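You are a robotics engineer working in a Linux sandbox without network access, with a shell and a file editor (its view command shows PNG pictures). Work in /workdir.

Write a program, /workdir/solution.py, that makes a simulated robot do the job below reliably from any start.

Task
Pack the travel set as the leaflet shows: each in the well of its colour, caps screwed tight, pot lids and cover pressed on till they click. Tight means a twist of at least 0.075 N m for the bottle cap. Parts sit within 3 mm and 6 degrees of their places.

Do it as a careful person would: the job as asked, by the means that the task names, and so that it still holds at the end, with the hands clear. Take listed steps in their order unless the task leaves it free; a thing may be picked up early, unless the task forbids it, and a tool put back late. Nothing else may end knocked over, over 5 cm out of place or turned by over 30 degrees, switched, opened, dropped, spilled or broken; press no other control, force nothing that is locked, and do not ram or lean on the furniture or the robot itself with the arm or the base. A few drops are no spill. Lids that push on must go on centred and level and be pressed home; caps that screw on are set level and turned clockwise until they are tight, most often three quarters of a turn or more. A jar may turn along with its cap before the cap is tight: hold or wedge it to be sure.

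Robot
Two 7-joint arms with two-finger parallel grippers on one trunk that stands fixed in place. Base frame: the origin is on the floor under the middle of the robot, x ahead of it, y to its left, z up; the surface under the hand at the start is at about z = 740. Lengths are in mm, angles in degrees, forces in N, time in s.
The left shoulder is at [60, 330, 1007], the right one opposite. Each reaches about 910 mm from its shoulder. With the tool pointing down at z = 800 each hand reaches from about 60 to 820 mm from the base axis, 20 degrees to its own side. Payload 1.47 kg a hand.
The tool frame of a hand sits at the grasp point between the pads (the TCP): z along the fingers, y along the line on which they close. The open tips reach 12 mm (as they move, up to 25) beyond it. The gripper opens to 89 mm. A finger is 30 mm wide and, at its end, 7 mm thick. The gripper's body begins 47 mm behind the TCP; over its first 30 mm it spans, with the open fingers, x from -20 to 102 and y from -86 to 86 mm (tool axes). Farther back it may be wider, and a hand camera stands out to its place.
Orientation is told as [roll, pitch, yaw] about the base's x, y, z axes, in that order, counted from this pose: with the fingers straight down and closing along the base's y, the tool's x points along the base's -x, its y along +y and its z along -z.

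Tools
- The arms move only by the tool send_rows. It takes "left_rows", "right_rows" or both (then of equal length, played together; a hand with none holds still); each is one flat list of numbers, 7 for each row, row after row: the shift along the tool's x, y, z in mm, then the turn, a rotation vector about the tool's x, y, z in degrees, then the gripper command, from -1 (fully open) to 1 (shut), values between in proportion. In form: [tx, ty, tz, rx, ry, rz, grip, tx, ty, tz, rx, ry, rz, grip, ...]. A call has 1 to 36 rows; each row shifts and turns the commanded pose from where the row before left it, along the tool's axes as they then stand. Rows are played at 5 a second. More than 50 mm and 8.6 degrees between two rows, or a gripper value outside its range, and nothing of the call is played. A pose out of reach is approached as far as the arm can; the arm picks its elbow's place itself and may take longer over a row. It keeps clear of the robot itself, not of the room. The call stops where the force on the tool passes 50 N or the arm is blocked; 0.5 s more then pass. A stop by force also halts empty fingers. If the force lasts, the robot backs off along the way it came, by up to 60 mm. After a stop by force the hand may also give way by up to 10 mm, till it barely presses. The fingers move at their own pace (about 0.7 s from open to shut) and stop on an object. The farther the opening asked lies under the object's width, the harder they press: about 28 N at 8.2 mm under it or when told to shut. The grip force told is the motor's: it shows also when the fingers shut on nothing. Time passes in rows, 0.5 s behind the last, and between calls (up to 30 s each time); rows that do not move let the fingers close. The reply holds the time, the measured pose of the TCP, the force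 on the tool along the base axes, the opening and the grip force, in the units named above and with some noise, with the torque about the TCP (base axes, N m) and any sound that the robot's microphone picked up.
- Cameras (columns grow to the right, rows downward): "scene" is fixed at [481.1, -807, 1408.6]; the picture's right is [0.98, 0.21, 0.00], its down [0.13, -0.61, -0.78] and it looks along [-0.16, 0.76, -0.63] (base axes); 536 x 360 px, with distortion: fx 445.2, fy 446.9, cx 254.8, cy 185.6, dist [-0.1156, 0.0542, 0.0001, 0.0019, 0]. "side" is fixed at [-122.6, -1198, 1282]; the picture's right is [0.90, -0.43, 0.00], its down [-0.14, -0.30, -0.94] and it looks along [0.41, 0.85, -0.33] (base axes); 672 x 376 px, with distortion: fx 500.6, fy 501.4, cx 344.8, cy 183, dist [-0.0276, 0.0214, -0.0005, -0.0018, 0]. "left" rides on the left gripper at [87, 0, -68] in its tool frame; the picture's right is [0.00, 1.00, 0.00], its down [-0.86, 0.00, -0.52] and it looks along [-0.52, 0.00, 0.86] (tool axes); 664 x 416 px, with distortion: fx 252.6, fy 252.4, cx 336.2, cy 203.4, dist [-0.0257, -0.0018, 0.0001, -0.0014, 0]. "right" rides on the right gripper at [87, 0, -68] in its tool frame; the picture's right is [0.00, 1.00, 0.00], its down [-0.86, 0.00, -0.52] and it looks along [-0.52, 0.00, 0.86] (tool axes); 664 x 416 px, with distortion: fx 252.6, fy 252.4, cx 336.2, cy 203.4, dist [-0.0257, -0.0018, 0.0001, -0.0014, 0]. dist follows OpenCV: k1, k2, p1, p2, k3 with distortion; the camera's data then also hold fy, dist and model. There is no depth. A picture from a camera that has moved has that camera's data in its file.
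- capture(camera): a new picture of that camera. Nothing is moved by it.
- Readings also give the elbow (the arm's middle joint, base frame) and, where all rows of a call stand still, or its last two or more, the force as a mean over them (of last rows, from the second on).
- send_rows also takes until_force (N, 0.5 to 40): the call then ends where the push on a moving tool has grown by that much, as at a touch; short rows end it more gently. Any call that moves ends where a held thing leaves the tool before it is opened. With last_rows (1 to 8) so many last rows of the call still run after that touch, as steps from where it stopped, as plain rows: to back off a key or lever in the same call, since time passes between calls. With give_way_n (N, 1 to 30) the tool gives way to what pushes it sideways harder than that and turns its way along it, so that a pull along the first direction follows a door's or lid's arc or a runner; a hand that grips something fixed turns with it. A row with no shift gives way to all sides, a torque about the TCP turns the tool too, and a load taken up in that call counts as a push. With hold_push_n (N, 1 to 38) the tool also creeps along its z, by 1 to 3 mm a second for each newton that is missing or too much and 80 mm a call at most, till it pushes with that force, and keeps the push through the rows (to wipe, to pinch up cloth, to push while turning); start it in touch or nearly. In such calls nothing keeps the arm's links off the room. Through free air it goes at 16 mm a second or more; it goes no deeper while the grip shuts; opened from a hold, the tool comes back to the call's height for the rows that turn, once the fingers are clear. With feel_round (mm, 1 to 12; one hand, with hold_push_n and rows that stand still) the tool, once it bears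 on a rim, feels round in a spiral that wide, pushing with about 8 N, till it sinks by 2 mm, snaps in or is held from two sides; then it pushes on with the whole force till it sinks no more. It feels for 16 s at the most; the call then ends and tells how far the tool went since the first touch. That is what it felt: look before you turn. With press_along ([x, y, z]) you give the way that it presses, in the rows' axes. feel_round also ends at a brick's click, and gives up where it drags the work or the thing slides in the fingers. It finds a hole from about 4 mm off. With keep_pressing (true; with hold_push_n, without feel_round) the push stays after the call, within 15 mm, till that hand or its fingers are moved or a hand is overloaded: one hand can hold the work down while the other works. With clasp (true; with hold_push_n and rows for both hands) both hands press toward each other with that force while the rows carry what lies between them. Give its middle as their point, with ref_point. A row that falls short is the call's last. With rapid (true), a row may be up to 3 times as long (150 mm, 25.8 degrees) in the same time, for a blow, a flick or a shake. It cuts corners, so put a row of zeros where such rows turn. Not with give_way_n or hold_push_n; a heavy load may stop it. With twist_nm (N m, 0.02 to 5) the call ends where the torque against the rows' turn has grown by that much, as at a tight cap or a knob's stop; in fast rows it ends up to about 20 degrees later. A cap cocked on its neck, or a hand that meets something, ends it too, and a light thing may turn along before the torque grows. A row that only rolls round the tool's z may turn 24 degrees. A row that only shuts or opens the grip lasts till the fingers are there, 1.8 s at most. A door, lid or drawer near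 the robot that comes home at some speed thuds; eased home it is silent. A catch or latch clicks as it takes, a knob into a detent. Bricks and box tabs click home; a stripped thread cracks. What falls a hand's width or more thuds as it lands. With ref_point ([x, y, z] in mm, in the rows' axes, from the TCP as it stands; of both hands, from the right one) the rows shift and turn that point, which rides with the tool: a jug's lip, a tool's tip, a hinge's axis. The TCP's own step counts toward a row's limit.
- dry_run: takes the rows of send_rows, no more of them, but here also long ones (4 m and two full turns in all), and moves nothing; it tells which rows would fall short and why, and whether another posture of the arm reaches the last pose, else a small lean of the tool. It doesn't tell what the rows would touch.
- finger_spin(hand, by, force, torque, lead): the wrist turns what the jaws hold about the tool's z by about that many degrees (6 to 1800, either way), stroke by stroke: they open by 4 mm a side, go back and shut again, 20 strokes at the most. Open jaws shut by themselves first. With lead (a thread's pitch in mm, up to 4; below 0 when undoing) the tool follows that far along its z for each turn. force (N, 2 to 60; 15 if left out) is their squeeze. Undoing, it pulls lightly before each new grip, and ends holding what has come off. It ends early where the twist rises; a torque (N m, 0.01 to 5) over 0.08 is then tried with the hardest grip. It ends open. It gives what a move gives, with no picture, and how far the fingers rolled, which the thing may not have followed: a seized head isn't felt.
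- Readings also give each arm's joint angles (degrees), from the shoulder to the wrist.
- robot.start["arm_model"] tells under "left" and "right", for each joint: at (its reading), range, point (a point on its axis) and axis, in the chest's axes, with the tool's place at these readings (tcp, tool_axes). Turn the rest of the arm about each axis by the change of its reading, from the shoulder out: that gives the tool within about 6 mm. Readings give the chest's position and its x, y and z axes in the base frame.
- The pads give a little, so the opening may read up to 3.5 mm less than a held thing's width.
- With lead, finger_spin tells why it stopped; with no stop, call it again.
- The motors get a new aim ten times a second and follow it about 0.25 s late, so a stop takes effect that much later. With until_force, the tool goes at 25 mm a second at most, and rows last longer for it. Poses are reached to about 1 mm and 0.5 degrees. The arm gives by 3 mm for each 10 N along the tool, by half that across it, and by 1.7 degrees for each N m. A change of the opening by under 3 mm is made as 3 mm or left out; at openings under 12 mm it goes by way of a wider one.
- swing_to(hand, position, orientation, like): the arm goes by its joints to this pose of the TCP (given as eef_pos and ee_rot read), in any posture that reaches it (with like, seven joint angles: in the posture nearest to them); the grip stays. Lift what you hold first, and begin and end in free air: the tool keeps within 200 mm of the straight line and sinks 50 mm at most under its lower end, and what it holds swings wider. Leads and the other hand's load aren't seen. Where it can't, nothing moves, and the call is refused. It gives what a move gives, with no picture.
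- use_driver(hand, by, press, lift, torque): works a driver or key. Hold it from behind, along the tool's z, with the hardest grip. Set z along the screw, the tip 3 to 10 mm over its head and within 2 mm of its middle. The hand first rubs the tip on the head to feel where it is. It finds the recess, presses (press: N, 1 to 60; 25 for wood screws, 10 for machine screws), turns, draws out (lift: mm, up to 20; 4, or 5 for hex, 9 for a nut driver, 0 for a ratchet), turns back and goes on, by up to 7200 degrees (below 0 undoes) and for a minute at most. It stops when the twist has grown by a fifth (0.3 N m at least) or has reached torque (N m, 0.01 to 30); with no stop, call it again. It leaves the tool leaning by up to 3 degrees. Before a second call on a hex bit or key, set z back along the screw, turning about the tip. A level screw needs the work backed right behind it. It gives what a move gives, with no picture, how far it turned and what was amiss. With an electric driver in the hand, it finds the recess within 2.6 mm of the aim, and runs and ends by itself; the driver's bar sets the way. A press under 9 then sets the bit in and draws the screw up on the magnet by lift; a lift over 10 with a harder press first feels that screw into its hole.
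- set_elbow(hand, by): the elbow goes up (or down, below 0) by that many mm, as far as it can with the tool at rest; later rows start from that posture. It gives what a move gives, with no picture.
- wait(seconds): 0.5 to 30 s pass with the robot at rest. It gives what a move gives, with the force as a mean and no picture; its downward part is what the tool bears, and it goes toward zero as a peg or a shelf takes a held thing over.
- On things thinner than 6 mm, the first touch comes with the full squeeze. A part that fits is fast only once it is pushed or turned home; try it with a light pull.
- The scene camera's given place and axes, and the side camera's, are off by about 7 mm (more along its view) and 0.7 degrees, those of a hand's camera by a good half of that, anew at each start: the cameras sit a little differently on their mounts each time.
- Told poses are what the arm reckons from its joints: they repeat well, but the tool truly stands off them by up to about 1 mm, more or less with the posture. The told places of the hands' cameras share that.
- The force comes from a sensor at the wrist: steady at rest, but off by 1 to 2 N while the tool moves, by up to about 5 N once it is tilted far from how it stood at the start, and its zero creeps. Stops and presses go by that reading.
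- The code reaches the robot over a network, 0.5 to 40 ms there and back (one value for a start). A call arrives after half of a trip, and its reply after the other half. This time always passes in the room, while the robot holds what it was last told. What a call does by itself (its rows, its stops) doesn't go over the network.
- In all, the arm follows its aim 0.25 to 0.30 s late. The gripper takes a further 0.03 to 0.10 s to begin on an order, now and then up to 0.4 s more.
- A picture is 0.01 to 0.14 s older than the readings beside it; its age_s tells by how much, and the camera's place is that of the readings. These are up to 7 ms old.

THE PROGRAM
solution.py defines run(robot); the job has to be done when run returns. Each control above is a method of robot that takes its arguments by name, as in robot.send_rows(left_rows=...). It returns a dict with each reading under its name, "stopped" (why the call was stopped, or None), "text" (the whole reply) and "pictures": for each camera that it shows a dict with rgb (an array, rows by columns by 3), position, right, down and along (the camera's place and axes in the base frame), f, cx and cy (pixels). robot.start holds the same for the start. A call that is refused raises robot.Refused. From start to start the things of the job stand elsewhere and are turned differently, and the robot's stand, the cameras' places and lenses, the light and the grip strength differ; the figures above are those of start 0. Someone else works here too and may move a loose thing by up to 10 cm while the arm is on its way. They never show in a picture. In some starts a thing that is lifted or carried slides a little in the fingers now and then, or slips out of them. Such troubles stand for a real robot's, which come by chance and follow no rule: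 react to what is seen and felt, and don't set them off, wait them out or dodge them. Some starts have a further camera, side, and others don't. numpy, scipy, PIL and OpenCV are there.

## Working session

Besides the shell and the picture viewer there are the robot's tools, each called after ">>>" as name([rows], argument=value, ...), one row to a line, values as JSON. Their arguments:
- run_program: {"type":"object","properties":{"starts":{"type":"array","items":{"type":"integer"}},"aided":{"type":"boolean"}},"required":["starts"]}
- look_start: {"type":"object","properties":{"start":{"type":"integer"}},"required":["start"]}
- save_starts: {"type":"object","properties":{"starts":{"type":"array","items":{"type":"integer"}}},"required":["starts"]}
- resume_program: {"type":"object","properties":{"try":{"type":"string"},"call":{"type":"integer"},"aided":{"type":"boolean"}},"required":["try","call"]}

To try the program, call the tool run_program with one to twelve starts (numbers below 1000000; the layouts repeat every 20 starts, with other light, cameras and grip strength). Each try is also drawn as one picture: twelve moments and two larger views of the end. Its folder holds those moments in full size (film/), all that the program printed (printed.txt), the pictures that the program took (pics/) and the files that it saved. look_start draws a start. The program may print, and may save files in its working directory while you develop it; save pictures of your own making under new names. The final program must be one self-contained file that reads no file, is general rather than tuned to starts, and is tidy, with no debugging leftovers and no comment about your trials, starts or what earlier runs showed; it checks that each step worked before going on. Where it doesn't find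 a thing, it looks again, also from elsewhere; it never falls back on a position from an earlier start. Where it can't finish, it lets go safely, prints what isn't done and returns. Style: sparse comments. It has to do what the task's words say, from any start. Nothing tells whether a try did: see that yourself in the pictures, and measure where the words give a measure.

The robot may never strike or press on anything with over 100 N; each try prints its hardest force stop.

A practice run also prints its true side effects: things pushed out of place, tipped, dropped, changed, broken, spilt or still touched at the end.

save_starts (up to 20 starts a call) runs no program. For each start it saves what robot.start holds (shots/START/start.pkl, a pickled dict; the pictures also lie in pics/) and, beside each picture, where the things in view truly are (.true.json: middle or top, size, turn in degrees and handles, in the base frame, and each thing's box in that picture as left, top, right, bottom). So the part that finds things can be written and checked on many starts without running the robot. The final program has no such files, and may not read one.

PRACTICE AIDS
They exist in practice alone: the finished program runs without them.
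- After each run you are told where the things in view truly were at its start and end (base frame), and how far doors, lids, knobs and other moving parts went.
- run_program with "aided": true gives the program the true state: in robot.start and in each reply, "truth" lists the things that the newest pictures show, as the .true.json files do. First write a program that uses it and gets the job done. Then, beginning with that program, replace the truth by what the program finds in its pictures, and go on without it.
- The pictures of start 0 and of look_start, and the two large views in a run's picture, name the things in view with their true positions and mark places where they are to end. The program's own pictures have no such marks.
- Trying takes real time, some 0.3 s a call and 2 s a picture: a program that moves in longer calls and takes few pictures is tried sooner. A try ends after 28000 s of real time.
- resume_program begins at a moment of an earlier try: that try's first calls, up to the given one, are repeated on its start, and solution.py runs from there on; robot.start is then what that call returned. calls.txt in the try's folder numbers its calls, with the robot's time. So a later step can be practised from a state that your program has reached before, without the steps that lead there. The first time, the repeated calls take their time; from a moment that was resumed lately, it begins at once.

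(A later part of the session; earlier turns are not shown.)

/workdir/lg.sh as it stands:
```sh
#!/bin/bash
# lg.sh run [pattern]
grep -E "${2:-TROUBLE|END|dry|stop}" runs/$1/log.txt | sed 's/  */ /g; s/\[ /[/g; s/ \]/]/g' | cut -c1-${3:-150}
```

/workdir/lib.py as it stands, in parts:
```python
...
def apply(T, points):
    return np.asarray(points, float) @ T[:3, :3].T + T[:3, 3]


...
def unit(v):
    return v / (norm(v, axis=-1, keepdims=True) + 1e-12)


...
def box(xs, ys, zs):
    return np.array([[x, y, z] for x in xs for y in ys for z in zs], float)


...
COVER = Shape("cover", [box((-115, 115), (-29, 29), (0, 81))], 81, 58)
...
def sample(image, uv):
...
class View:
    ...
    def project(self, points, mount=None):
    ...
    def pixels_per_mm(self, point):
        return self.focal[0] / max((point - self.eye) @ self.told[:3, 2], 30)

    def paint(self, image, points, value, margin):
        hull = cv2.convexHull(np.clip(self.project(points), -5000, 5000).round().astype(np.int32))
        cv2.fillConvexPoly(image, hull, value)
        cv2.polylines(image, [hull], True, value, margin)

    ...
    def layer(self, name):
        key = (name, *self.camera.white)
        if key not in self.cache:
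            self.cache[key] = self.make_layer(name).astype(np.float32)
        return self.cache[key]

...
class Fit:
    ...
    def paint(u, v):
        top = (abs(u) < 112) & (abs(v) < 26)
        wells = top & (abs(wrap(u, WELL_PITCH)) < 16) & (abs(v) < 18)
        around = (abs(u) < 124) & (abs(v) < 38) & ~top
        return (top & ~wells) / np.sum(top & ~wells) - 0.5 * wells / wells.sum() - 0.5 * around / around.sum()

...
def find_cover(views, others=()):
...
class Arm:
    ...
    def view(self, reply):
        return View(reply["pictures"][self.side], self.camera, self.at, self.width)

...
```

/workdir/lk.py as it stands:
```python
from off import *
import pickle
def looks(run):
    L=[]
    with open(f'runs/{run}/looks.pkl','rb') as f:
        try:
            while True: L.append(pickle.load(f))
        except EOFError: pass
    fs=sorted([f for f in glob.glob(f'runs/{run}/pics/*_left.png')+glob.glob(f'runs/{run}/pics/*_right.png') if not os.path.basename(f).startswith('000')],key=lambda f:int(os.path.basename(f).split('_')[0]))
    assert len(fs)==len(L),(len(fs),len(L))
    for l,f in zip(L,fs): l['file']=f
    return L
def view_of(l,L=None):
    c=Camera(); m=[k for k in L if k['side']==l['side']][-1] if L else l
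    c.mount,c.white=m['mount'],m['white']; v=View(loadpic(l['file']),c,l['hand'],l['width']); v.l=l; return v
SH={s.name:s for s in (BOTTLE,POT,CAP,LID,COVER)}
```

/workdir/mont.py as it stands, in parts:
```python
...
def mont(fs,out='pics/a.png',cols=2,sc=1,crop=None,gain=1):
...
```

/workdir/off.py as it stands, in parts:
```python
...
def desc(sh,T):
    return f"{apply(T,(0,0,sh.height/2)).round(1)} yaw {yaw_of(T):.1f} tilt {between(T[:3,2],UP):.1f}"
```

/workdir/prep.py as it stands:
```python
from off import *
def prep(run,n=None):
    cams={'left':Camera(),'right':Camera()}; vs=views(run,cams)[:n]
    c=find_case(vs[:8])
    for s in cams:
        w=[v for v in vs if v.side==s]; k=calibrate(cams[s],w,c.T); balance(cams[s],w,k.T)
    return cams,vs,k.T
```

```bash
cd /workdir && cat > v5.py <<'EOF'
from lk import *
from prep import prep
def end_step(view,T,z):
    """log ratio of tint inside/outside the long edges of an end"""
    within=np.zeros(view.free.shape,np.uint8); view.paint(within,apply(T,COVER.pieces[0]),1,1)
    within=cv2.erode(within,np.ones((5,5),np.uint8))&view.free&(view.layer('vivid')<0.25)
    view.paint(within,apply(T,box((-115,115),(-29,29),(81-z,))),0,3)
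    tint=cv2.blur(view.layer('tint'),(3,3)); out=[]
    for y in (-29,29):
        edge,mid=(view.project(apply(T,box(np.arange(-100,101,2),(k,),(z,)))) for k in (y,0))
        along=unit(edge[-1]-edge[0]); n=np.array([-along[1],along[0]])
        room=(mid-edge)@n
        for k in (3,5,7):
            a,b=edge+np.sign(room)[:,None]*n*k,edge-np.sign(room)[:,None]*n*k
            ok=(abs(room)*2-3>k)&(sample(within,a)>0)&(sample(within,b)>0)
            out+=list(np.log(np.maximum(sample(tint,a[ok]),1)/np.maximum(sample(tint,b[ok]),1)))
    return out
def show(name,vs,T):
    r=[[end_step(v,T,z) for v in vs] for z in (0,81)]
    print(name,desc(COVER,T),'z->',T[:3,2].round(1))
    for z,q in zip((0,81),r): print('    ',z,' '.join(f"{np.median(x):.2f}({len(x)})" if len(x) else '-' for x in q),'ALL',f"{np.median(np.concatenate(q)):.2f}")
L=looks('019_start5')
for a,b,c in ((583,594,596),(629,640,642),(693,704,706)):
    show('019_5',[view_of(l) for l in L if a<l['call']<b],[l for l in L if l['call']==c][0]['parts'][-1][3])
for run in ('012_start5','012_start8','011_start2','011_start0','012_start10','012_start13','012_start17','012_start9'):
    cams,vs,case=prep(run); show(run,vs,find_cover(vs).T)
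EOF
python v5.py
```

```text
019_5 [ 567.2 -160.2  773.5] yaw 97.3 tilt 90.0 z-> [1.  0.1 0. ]
     0 -0.30(101) -0.27(303) - -0.20(301) ALL -0.24
     81 -0.36(8) -0.49(299) -0.45(101) -0.34(303) ALL -0.40
019_5 [ 349.  -115.6  785.9] yaw -89.9 tilt 0.1 z-> [-0. -0.  1.]
     0 - - - - ALL nan
     81 - -0.17(35) - -0.14(38) ALL -0.16
019_5 [ 350.1 -104.3  785.9] yaw -90.0 tilt 0.0 z-> [-0. -0.  1.]
     0 - - - - ALL nan
     81 - -0.21(36) - -0.43(40) ALL -0.37
012_start5 [ 558.4 -168.5  788.4] yaw -82.9 tilt 0.2 z-> [ 0. -0.  1.]
     0 -0.47(50) - - - - - -0.35(70) - - - - -0.14(70) - - - - ALL -0.33
     81 -0.11(97) -0.00(57) - 0.00(32) - 0.24(18) 0.03(41) 0.08(43) - 0.04(55) - -0.14(123) - 0.03(53) - 0.28(86) ALL 0.00
012_start8 [562.  -32.4 773.4] yaw 90.6 tilt 90.0 z-> [1. 0. 0.]
     0 -1.75(302) -0.89(271) -0.85(75) -0.98(54) -0.88(88) -1.01(88) -0.86(270) -0.94(273) -0.94(302) -0.96(292) -0.86(261) -0.91(263) -0.90(261) -0.91(292) -0.88(302) -0.88(280) ALL -0.92
     81 0.07(303) -0.00(298) 0.01(69) 0.00(48) - - 0.01(250) 0.02(223) 0.00(263) - 0.00(303) 0.00(259) 0.03(303) - 0.02(268) 0.03(303) ALL 0.01
011_start2 [497.1  81.6 773.9] yaw 83.8 tilt 89.8 z-> [ 1.  -0.1  0. ]
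     0 -1.07(283) -0.98(275) -1.25(303) -0.87(299) -1.02(141) - - - -1.02(279) -1.04(67) -1.14(291) -0.29(303) -1.11(228) -0.73(245) -1.25(222) -0.32(303) -1.00(290) -0.87(215) ALL -0.93
     81 -0.05(303) -0.04(303) 0.02(303) 0.02(303) -0.04(120) - - - -0.04(303) -0.03(291) -0.01(247) - -0.02(290) 0.00(244) -0.01(284) - -0.02(243) -0.05(303) ALL -0.02
011_start0 [ 496.8 -116.9  785.5] yaw -90.4 tilt 0.4 z-> [-0.  0.  1.]
     0 -0.50(29) - - - - - - - -0.69(32) -0.80(29) - - - -0.80(19) - - - -0.69(30) ALL -0.69
     81 0.31(79) 0.29(31) 0.28(57) 0.25(55) - - - - 0.48(44) 0.48(50) 0.16(37) 0.58(12) 0.19(39) 0.36(117) 0.13(49) 0.40(89) 0.12(45) 0.31(125) ALL 0.31
012_start10 [594.8 -46.4 784.9] yaw -87.0 tilt 0.1 z-> [-0.  0.  1.]
     0 -0.98(21) - - - - - -0.98(34) -1.22(23) - - - -0.84(12) - - - -0.78(2) ALL -1.07
     81 0.22(85) 0.59(47) - - - - - - 0.30(54) 0.51(20) 0.33(48) 0.61(97) 0.32(36) 0.51(49) 0.34(45) 0.78(105) ALL 0.51
012_start13 [535.3  -8.5 785.3] yaw -89.6 tilt 0.2 z-> [-0. -0.  1.]
     0 -0.81(24) - - - - - -1.28(18) -0.94(42) - - - -1.18(4) - - - -0.79(6) ALL -0.95
     81 0.22(80) 0.27(58) - - - 0.63(4) 0.38(53) 0.56(59) 0.16(44) 0.49(46) 0.20(45) 0.29(111) 0.15(41) 0.45(44) 0.23(45) 0.66(104) ALL 0.34
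012_start17 [ 491.  -115.   785.2] yaw -90.0 tilt 0.4 z-> [-0. -0.  1.]
     0 -0.86(32) - - - 0.30(10) - -0.76(49) - - - - - - - - -1.52(9) ALL -0.77
     81 0.44(78) 0.37(39) - 0.67(4) - - 0.90(11) 0.45(17) 0.13(36) 0.72(50) 0.22(39) 0.30(103) 0.18(44) 0.53(27) 0.14(43) 0.51(101) ALL 0.36
012_start9 [540.8 -15.3 785. ] yaw -90.0 tilt 0.2 z-> [-0.  0.  1.]
     0 -1.00(16) - - - - - -0.56(20) -1.32(40) - - - -0.92(56) - - - - ALL -0.96
     81 0.35(77) 1.76(49) - - 0.62(10) 1.72(14) 0.86(53) 1.75(59) - 0.75(8) 1.58(47) 1.41(95) 1.26(55) 0.36(2) 1.19(3) 1.64(81) ALL 1.39
numpy/_core/fromnumeric.py:3860: RuntimeWarning: Mean of empty slice.
  return _methods._mean(a, axis=axis, dtype=dtype,
numpy/_core/_methods.py:144: RuntimeWarning: invalid value encountered in scalar divide
  ret = ret.dtype.type(ret / rcount)
```

```bash
cd /workdir && cat > v6.py <<'EOF'
from lk import *
from prep import prep
L=looks('019_start5')
ims=[]
def crop(v,T):
    uv=v.project(apply(T,COVER.pieces[0])); c=uv.mean(0).astype(int)
    im=np.pad(v.raw[:,:,::-1],((200,200),(200,200),(0,0)))[c[1]+200-110:c[1]+200+110,c[0]+200-140:c[0]+200+140]
    return im
for a,b,c in ((583,594,596),(629,640,642)):
    T=[l for l in L if l['call']==c][0]['parts'][-1][3]
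    ims+=[crop(view_of(l),T) for l in L if a<l['call']<b][1::2]
for run in ('012_start8','011_start2'):
    cams,vs,case=prep(run); T=find_cover(vs).T
    vs=sorted(vs,key=lambda v:-v.pixels_per_mm(T[:3,3]))
    ims+=[crop(vs[i],T) for i in (4,)]
mont(ims,cols=2,sc=2.2,gain=1.5)
EOF
python v6.py
```

```text
Traceback (most recent call last):
  File "/workdir/v6.py", line 16, in <module>
    mont(ims,cols=2,sc=2.2,gain=1.5)
    ~~~~^^^^^^^^^^^^^^^^^^^^^^^^^^^^
  File "/workdir/mont.py", line 5, in mont
    ims=[cv2.resize(i,None,fx=sc,fy=sc,interpolation=cv2.INTER_CUBIC if sc>1 else cv2.INTER_AREA) for i in ims]
         ~~~~~~~~~~^^^^^^^^^^^^^^^^^^^^^^^^^^^^^^^^^^^^^^^^^^^^^^^^^^^^^^^^^^^^^^^^^^^^^^^^^^^^^^
cv2.error: OpenCV(4.12.0) /io/opencv/modules/imgproc/src/resize.cpp:4208: error: (-215:Assertion failed) !ssize.empty() in function 'resize'
```

View /workdir/pics/a.png

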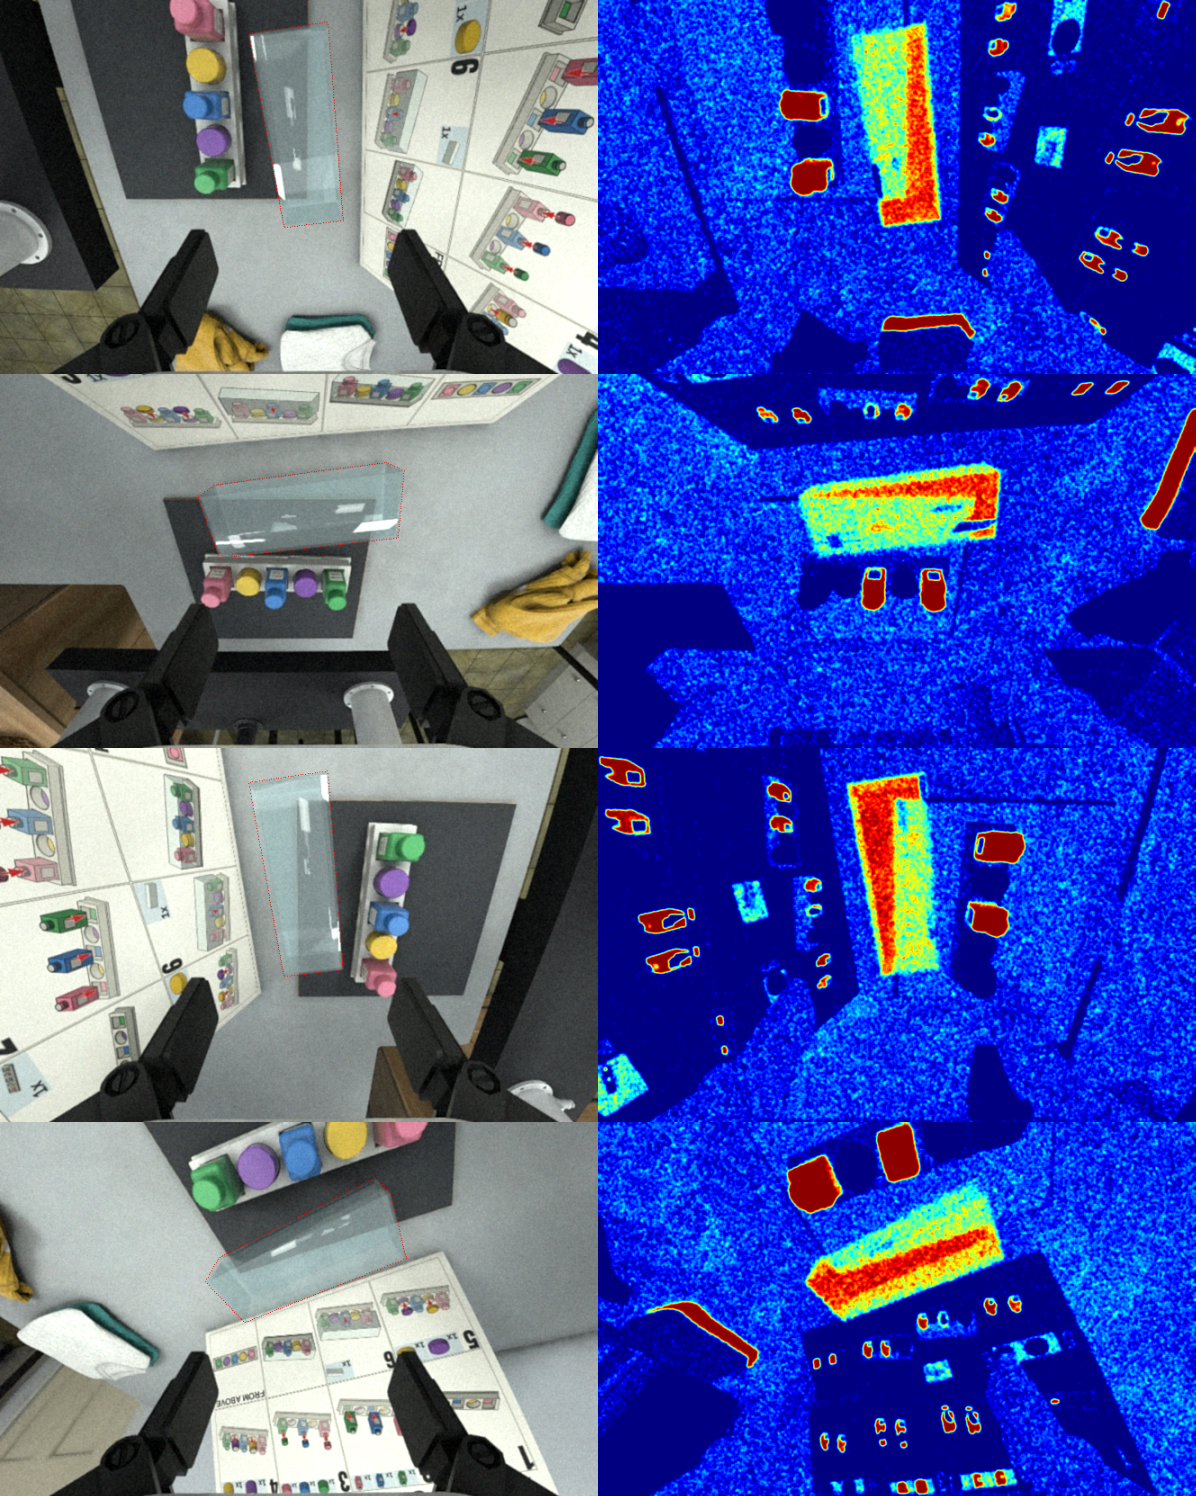

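```bash
cd /workdir && sed -i 's/vs=sorted(vs,key=lambda v:-v.pixels_per_mm(T\[:3,3\]))/vs=sorted(vs,key=lambda v:norm(v.project(COVER.middle(T))-v.centre))/; s/for i in (4,)/for i in (0,)/' v6.py && python v6.py
```

```text
(no output)
```

View /workdir/pics/a.png

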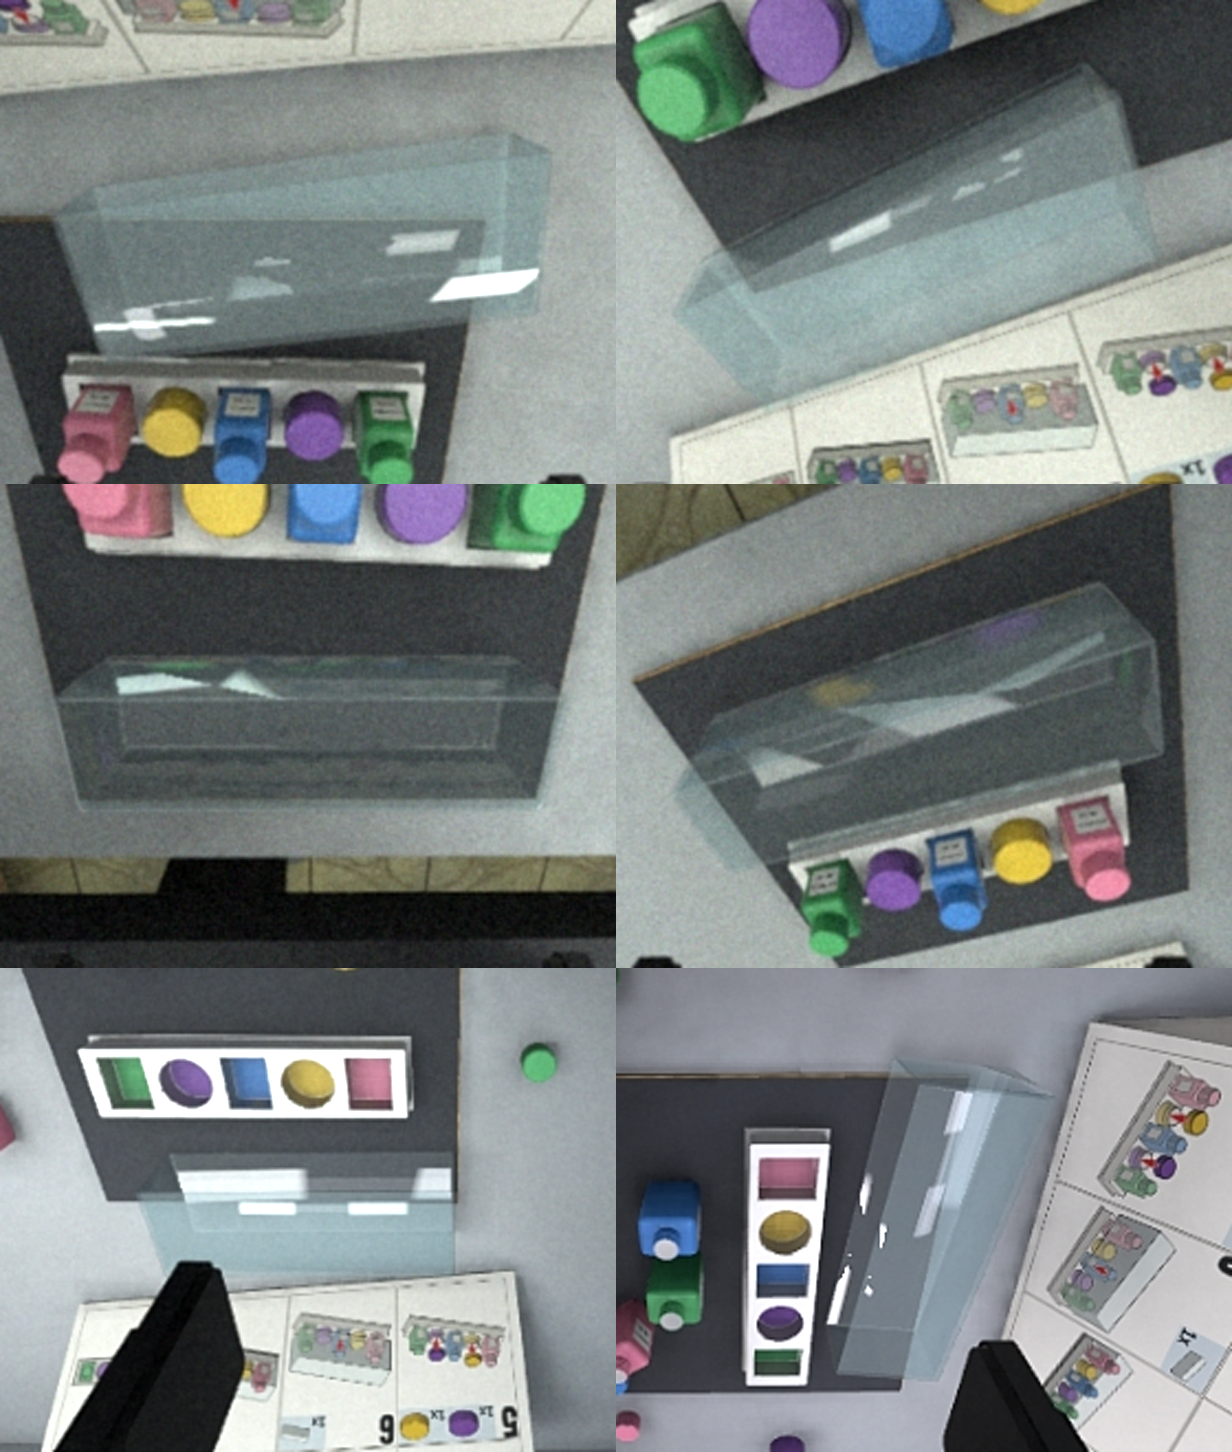

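```bash
cd /workdir && sed -i 's/out+=list(np.log(np.maximum(sample(tint,a\[ok\]),1)\/np.maximum(sample(tint,b\[ok\]),1)))/out+=list(sample(tint,a[ok])-sample(tint,b[ok]))/' v5.py && python v5.py 2>/dev/null | sed 's/ -\( -\)* / /g' | cut -c1-200; ./lg.sh 019_start17 . 170 | awk -F'[][ ]' '$2>45 && $2<62'; ./lg.sh 019_start1 | tail; tail -12 runs/019_start1/calls_full.txt | cut -c1-260
```

```text
019_5 [ 567.2 -160.2  773.5] yaw 97.3 tilt 90.0 z-> [1.  0.1 0. ]
     0 -1.55(101) -1.32(303) -1.04(301) ALL -1.22
     81 -2.92(8) -3.62(299) -3.99(101) -3.06(303) ALL -3.39
019_5 [ 349.  -115.6  785.9] yaw -89.9 tilt 0.1 z-> [-0. -0.  1.]
     0 ALL nan
     81 -0.76(35) -0.62(38) ALL -0.70
019_5 [ 350.1 -104.3  785.9] yaw -90.0 tilt 0.0 z-> [-0. -0.  1.]
     0 ALL nan
     81 -0.71(36) -1.96(40) ALL -1.31
012_start5 [ 558.4 -168.5  788.4] yaw -82.9 tilt 0.2 z-> [ 0. -0.  1.]
     0 -3.23(50) -3.19(70) -1.27(70) ALL -2.63
     81 -1.14(97) -0.00(57) -0.64(32) 1.02(18) 0.30(41) 0.46(43) 0.47(55) -1.46(123) 0.38(53) 2.02(86) ALL -0.14
012_start8 [562.  -32.4 773.4] yaw 90.6 tilt 90.0 z-> [1. 0. 0.]
     0 -6.12(302) -4.14(271) -3.45(75) -4.86(54) -3.57(88) -4.16(88) -3.65(270) -4.23(273) -4.39(302) -4.60(292) -4.13(261) -4.42(263) -3.60(261) -3.72(292) -3.67(302) -3.76(280) ALL -4.01
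     81 0.76(303) -0.02(298) 0.09(69) 0.00(48) 0.13(250) 0.23(223) 0.03(263) 0.01(303) 0.00(259) 0.32(303) 0.26(268) 0.28(303) ALL 0.06
011_start2 [497.1  81.6 773.9] yaw 83.8 tilt 89.8 z-> [ 1.  -0.1  0. ]
     0 -3.61(283) -3.83(275) -5.87(303) -3.93(299) -3.71(141) -3.69(279) -4.10(67) -4.15(291) -1.31(303) -4.07(228) -2.86(245) -4.17(222) -1.58(303) -3.77(290) -3.49(215) ALL -3.60
     81 -0.49(303) -0.45(303) 0.25(303) 0.17(303) -0.50(120) -0.48(303) -0.35(291) -0.13(247) -0.24(290) 0.04(244) -0.15(284) -0.26(243) -0.53(303) ALL -0.23
011_start0 [ 496.8 -116.9  785.5] yaw -90.4 tilt 0.4 z-> [-0.  0.  1.]
     0 -2.47(29) -3.85(32) -4.38(29) -4.05(19) -3.30(30) ALL -3.51
     81 2.52(79) 1.54(31) 2.20(57) 1.59(55) 3.92(44) 3.16(50) 0.80(37) 3.64(12) 0.94(39) 3.07(117) 0.73(49) 2.10(89) 0.64(45) 2.63(125) ALL 2.20
012_start10 [594.8 -46.4 784.9] yaw -87.0 tilt 0.1 z-> [-0.  0.  1.]
     0 -4.55(21) -5.17(34) -6.10(23) -3.70(12) -4.19(2) ALL -5.23
     81 2.05(85) 3.96(47) 1.35(54) 1.74(20) 1.47(48) 4.07(97) 1.45(36) 2.11(49) 1.45(45) 4.70(105) ALL 2.97
012_start13 [535.3  -8.5 785.3] yaw -89.6 tilt 0.2 z-> [-0. -0.  1.]
     0 -3.79(24) -5.58(18) -4.80(42) -2.87(4) -3.65(6) ALL -4.75
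     81 2.10(80) 1.88(58) 2.54(4) 3.09(53) 3.99(59) 0.90(44) 2.15(46) 1.10(45) 2.84(111) 0.80(41) 2.20(44) 1.33(45) 4.65(104) ALL 2.31
012_start17 [ 491.  -115.   785.2] yaw -90.0 tilt 0.4 z-> [-0. -0.  1.]
     0 -3.76(32) 0.72(10) -4.18(49) -4.94(9) ALL -3.85
     81 3.52(78) 2.07(39) 2.28(4) 3.44(11) 1.70(17) 0.71(36) 2.41(50) 1.19(39) 2.78(103) 0.97(44) 2.32(27) 0.64(43) 3.56(101) ALL 2.47
012_start9 [540.8 -15.3 785. ] yaw -90.0 tilt 0.2 z-> [-0.  0.  1.]
     0 -5.12(16) -2.28(20) -5.48(40) -4.64(56) ALL -4.69
     81 3.21(77) 6.87(49) 2.46(10) 5.49(14) 5.82(53) 7.23(59) 2.52(8) 5.19(47) 8.14(95) 6.71(55) 1.49(2) 4.15(3) 6.23(81) ALL 5.93
[46 57s] fit find_board board 16 [380.2 -114.4 742.8] y-90.0 t0.0 d [0.2 0.6 -0.2] [0. -0. 0.] s0.47 n1011
[46 57s] found pink bottle [275. -347.3 774.] y146.7 t0.0
[46 57s] found blue bottle [323.9 -55.1 780.] y89.2 t0.0
[46 57s] found green bottle [323.9 -115.1 780.] y89.7 t0.0
[46 57s] found pink cap [450.6 40.9 752.9] y-9.6 t27.6
[46 57s] found blue cap [249.2 -192.9 754.5] y-33.8 t0.0
[46 57s] found green cap [229.4 -53.8 752.6] y-6.2 t25.7
[46 57s] found yellow pot [366.7 50. 760.8] y-28.2 t12.4
[46 57s] found purple pot [355.4 -325.6 757.5] y59.2 t0.0
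[46 57s] found yellow lid [260.8 -115. 752.] y20.2 t0.0
[46 57s] found purple lid [274.9 82.1 746.] y-25.4 t0.0
[46 57s] found cover [490.9 -115.2 785.3] y-90.1 t0.4
[46 57s] PACK pink bottle
[50 75s] fit recheck pink bottle 1 [274.7 -347.8 774.] y145.8 t0.0 d [-0.3 -0.5 -0.] [0. 0. -0.9] s0.98 n108
[55 83s] feel pick left [274.4 -347.8 795.4] left -0.7 off [-0.2 0.2] [-0.3 -0.1 0.]
[56 84s] take pink bottle left w38.1 yaw 146 j7 23.4 [0.1 0. 21.7]
[57 84s] TRUE held pink bottle off [-1. -0.7 -0.] tilt 0 est 0
[57 84s] fit learn_hold pink bottle 1 [273.8 -347.8 774.] y146.1 t0.2 d [-0.7 0.1 0.] [0. 0. -0.] s0.95 n97
[60 89s] TRUE held pink bottle off [0.1 -0.5 0.5] tilt 0 est 0
[60 89s] fit measure_case case 1 [403.8 -115.7 757.9] y-90.1 t0.0 d [-0. -1. 0.] [0. -0. -0.2] s1.00 n241
[60 89s] fit measure_case case 1 [403.8 -115.7 757.9] y-90.1 t0.0 d [-0. -1. 0.] [0. -0. -0.2] s1.00 n241
[60 89s] HOLD pink bottle slid 0.4 s0.96>0.49
[60 89s] TROUBLE the pink bottle slid in the fingers
[162 242s] stop ['twist', 'screw', 'pack'] stopped in row 8 (right hand): the torque grew by the amount asked; the commanded pose is now the measured 
[190 276s] TROUBLE the pink cap isn't in its place
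[197 285s] TROUBLE the left arm can't reach its place
[199 292s] END
188 dry_run right look_from<close_views<confirm every row is in reach
189 send_rows right move<travel<look_from [403.9, 32.4, 921.8] [0.2, -19.8, -90.2] F[0.6, -0.5, 0.2] M[0.08, 0.08, -0.04] w34.7 f0.1 j[57.2, 20.2, -6.0, 97.3, -10.5, 78.3, -35.0]  
190 capture right _lk<look_from<close_views 
191 send_rows left grip<let_go<work [309.9, 480.4, 1020.2] [-0.1, -0.1, -160.2] F[-0.3, 0.3, 0.3] M[-0.04, -0.04, -0.01] w88.7 f0.1 j[-31.2, -37.2, 0.1, 140.7, 0.0, 76.5, -11.2]  
192 send_rows left move<rise<let_go [309.9, 480.4, 1020.2] [-0.1, -0.1, -160.2] F[-0.2, 0.3, 0.2] M[-0.03, -0.03, -0.01] w88.7 f0.1 j[-31.2, -37.2, 0.1, 140.7, 0.0, 76.5, -11.2]  
193 send_rows right grip<let_go<work [403.9, 32.3, 921.8] [0.1, -19.8, -90.2] F[0.7, -0.4, 0.1] M[0.07, 0.09, -0.04] w44.9 f0.1 j[57.2, 20.2, -6.0, 97.3, -10.4, 78.3, -35.0]  
194 send_rows right move<rise<let_go [403.9, 32.3, 921.8] [0.1, -19.8, -90.2] F[0.6, -0.4, 0.2] M[0.08, 0.09, -0.03] w44.9 f0.1 j[57.2, 20.2, -6.0, 97.3, -10.4, 78.3, -35.0]  
195 send_rows left move<travel<overview [377.5, 233.1, 1035.0] [-0.1, -0.2, 125.3] F[-0.1, 0.3, -0.1] M[-0.04, -0.01, -0.01] w88.7 f0.0 j[0.4, -29.7, 13.3, 132.6, 6.5, 76.6, -44.2]  
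196 send_rows left move<travel<overview [377.3, 233.5, 1035.1] [-0.1, 0.0, 125.5] F[-0.5, 0.4, 0.0] M[-0.06, -0.07, -0.01] w88.7 f0.1 j[0.4, -29.9, 13.2, 132.7, 6.7, 76.5, -44.3]  
197 send_rows left move<travel<overview [377.4, 233.5, 1035.2] [-0.1, 0.0, 125.5] F[-0.5, 0.4, 0.3] M[-0.05, -0.07, -0.02] w88.7 f0.1 j[0.4, -29.9, 13.2, 132.7, 6.7, 76.5, -44.3]  
198 send_rows left move<travel<park [310.7, 480.1, 1020.6] [0.0, -0.1, -160.2] F[-0.4, 0.1, 0.1] M[-0.01, -0.05, -0.01] w88.7 f0.0 j[-29.8, -37.0, -0.9, 140.6, -0.5, 76.5, -10.5]  
199 send_rows right move<travel<park [312.0, -480.9, 1020.8] [-0.1, -0.3, 160.3] F[0.1, 0.3, 0.3] M[-0.03, 0.01, -0.01] w44.9 f0.0 j[15.2, -45.9, -33.4, 139.0, -23.3, 82.7, 13.4]  
```

```bash
cd /workdir && cat t9.py; cat runs/021_start5/printed.txt runs/020_start5/printed.txt runs/022_start17/printed.txt | cut -c1-230; cp -r src bak/src_019
```

```text
def run(robot):
    c=robot.start['clock']
    robot=_Proxy(robot); J=restore(robot,'019_start5',192 if c<400 else 449)
    arm=next(a for a in J.arms if a.part); part=arm.part
    for off in ((2,0),(-2,0),(0,2),(0,-2),(3,0),(-3,0),(0,3),(0,-3),(0,0)):
        view=J.see_case(arm,lambda:J.hand_for(arm,J.seat(part,SET_HEIGHT)))
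        f=J.in_fingers(arm,view)
        hand=J.hand_for(arm,shifted(J.seat(part,SET_HEIGHT)@pose((*off,0)),J.base_offset(part,view)))
        l=arm.feel(hand,9,-1.5,1.2); o=[f"{off} hold {(f.T-arm.in_hand)[[0,2],3].round(1)} L{l:.1f}"]
        def st(n):
            d=apply(inv(hand),arm.at[:3,3]); o.append(f"{n} {-d[2]:.1f} ({d[0]:.1f},{d[1]:.1f}) F{arm.force[2]:.0f}"); return -d[2]
        if l>2.2:
            arm.send([arm.row()]*6,hold_push_n=6); l=st('push')
        if l>2.2:
            arm.send([arm.row(turn=(0,0,-6))]*3+[arm.row(turn=(0,0,6))]*6+[arm.row(turn=(0,0,-6))]*3,hold_push_n=6); l=st('twist')
        if l>2.2:
            arm.send([arm.row()]*6,hold_push_n=12); l=st('push12')
        print(' | '.join(o))
        arm.relax(); arm.send([arm.row((0,0,-0.7),(0,0,-6))]*10); arm.rise()
(2, 0) hold [0. 0.] L5.0 | push -0.0 (0.7,0.7) F6
(-2, 0) hold [0.3 0.3] L1.7
(0, 2) hold [0.3 0.3] L1.2
(0, -2) hold [0.1 0.1] L1.8
(3, 0) hold [0.3 0.3] L1.9
(-3, 0) hold [0.1 0.1] L1.6
(0, 3) hold [0.1 0.1] L1.1
(0, -3) hold [0.1 0.1] L1.1
(0, 0) hold [0.6 0.6] L1.0
(0, 0) hold [0. 0.] L4.3 | push 3.8 (0.4,0.5) F6 | twist -0.3 (0.6,1.0) F5
(1, 0) hold [0. 0.] L4.4 | push 3.4 (0.9,0.5) F5 | twist 0.0 (0.4,0.9) F7
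(-1, 0) hold [-0.4 -0.4] L1.6
(0, 1) hold [-0.1 -0.1] L4.3 | push 3.8 (0.7,0.2) F6 | twist -0.1 (0.7,0.2) F6
(0, -1) hold [-0.4 -0.4] L3.1 | push 0.1 (1.1,1.7) F6
(2, 0) hold [-0.1 -0.1] L5.5 | push 4.6 (0.4,0.8) F5 | twist 0.6 (1.0,0.4) F6
(-2, 0) hold [-0.5 -0.4] L0.8
(0, 2) hold [-0.4 -0.4] L5.2 | push 3.1 (0.6,0.3) F6 | twist 0.3 (0.8,0.9) F4
(0, -2) hold [0.1 0.1] L3.8 | push 0.3 (1.0,0.1) F4
(3, 0) hold [0.2 0.2] L4.7 | push 4.4 (0.9,0.8) F6 | twist 1.0 (1.0,0.3) F4
(-3, 0) hold [-0.5 -0.5] L7.5 | push 6.0 (-0.1,1.1) F5 | twist -0.9 (0.5,0.9) F5
(0, 3) hold [-0.8 -0.7] L5.0 | push 4.6 (0.9,0.8) F6 | twist -0.9 (1.1,0.2) F7
(0, -3) hold [-0.7 -0.7] L5.0 | push 4.9 (0.3,0.7) F5 | twist -1.1 (0.3,0.8) F7
((0, 0), 0) hold [0.3 0.3] 0.1 L-0.1
((1.5, 0), 0) hold [0.5 0.6] 0.1 L0.4
((-1.5, 0), 0) hold [0.5 0.3] 0.3 L6.6 | push 2.3 (-0.1,-0.8) F0 M0.09 | twist -5.2 (0.2,-0.8) F0 M0.08
((0, 1.5), 0) hold [-0.5 -0.1] -0.5 L8.6 | push 8.6 (0.5,0.5) F3 M0.15 | twist 8.7 (0.8,0.6) F3 M0.28 | circle 4.3 (0.8,-0.4) F-0 M0.15
((0, -1.5), 0) hold [-0.6 -0.2] -0.6 L0.5
((0, 0), 1) hold [-0.9 -0.5] -0.6 L-0.3
((3, 0), 0) hold [0.3 0.2] 0.1 L-0.3
((-3, 0), 0) hold [0.6 0.5] 0.3 L6.6 | push 6.6 (0.4,-0.3) F3 M-0.33 | twist 6.2 (-0.1,-0.1) F3 M-0.34 | circle 6.1 (1.2,-0.5) F3 M-0.29
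((0, 3), 0) hold [-1.  -0.5] -0.8 L8.7 | push 8.6 (0.4,0.5) F3 M0.07 | twist 8.6 (-0.1,0.7) F6 M-0.24 | circle 5.2 (0.7,-0.1) F0 M0.13
((0, -3), 0) hold [0.7 0.5] 0.3 L0.4
((2, 2), -1) hold [-0.9 -0.4] -0.8 L8.7 | push 8.7 (0.6,0.4) F4 M0.33 | twist 8.7 (0.4,0.5) F3 M0.39 | circle 8.8 (1.3,-0.8) F3 M0.43
```

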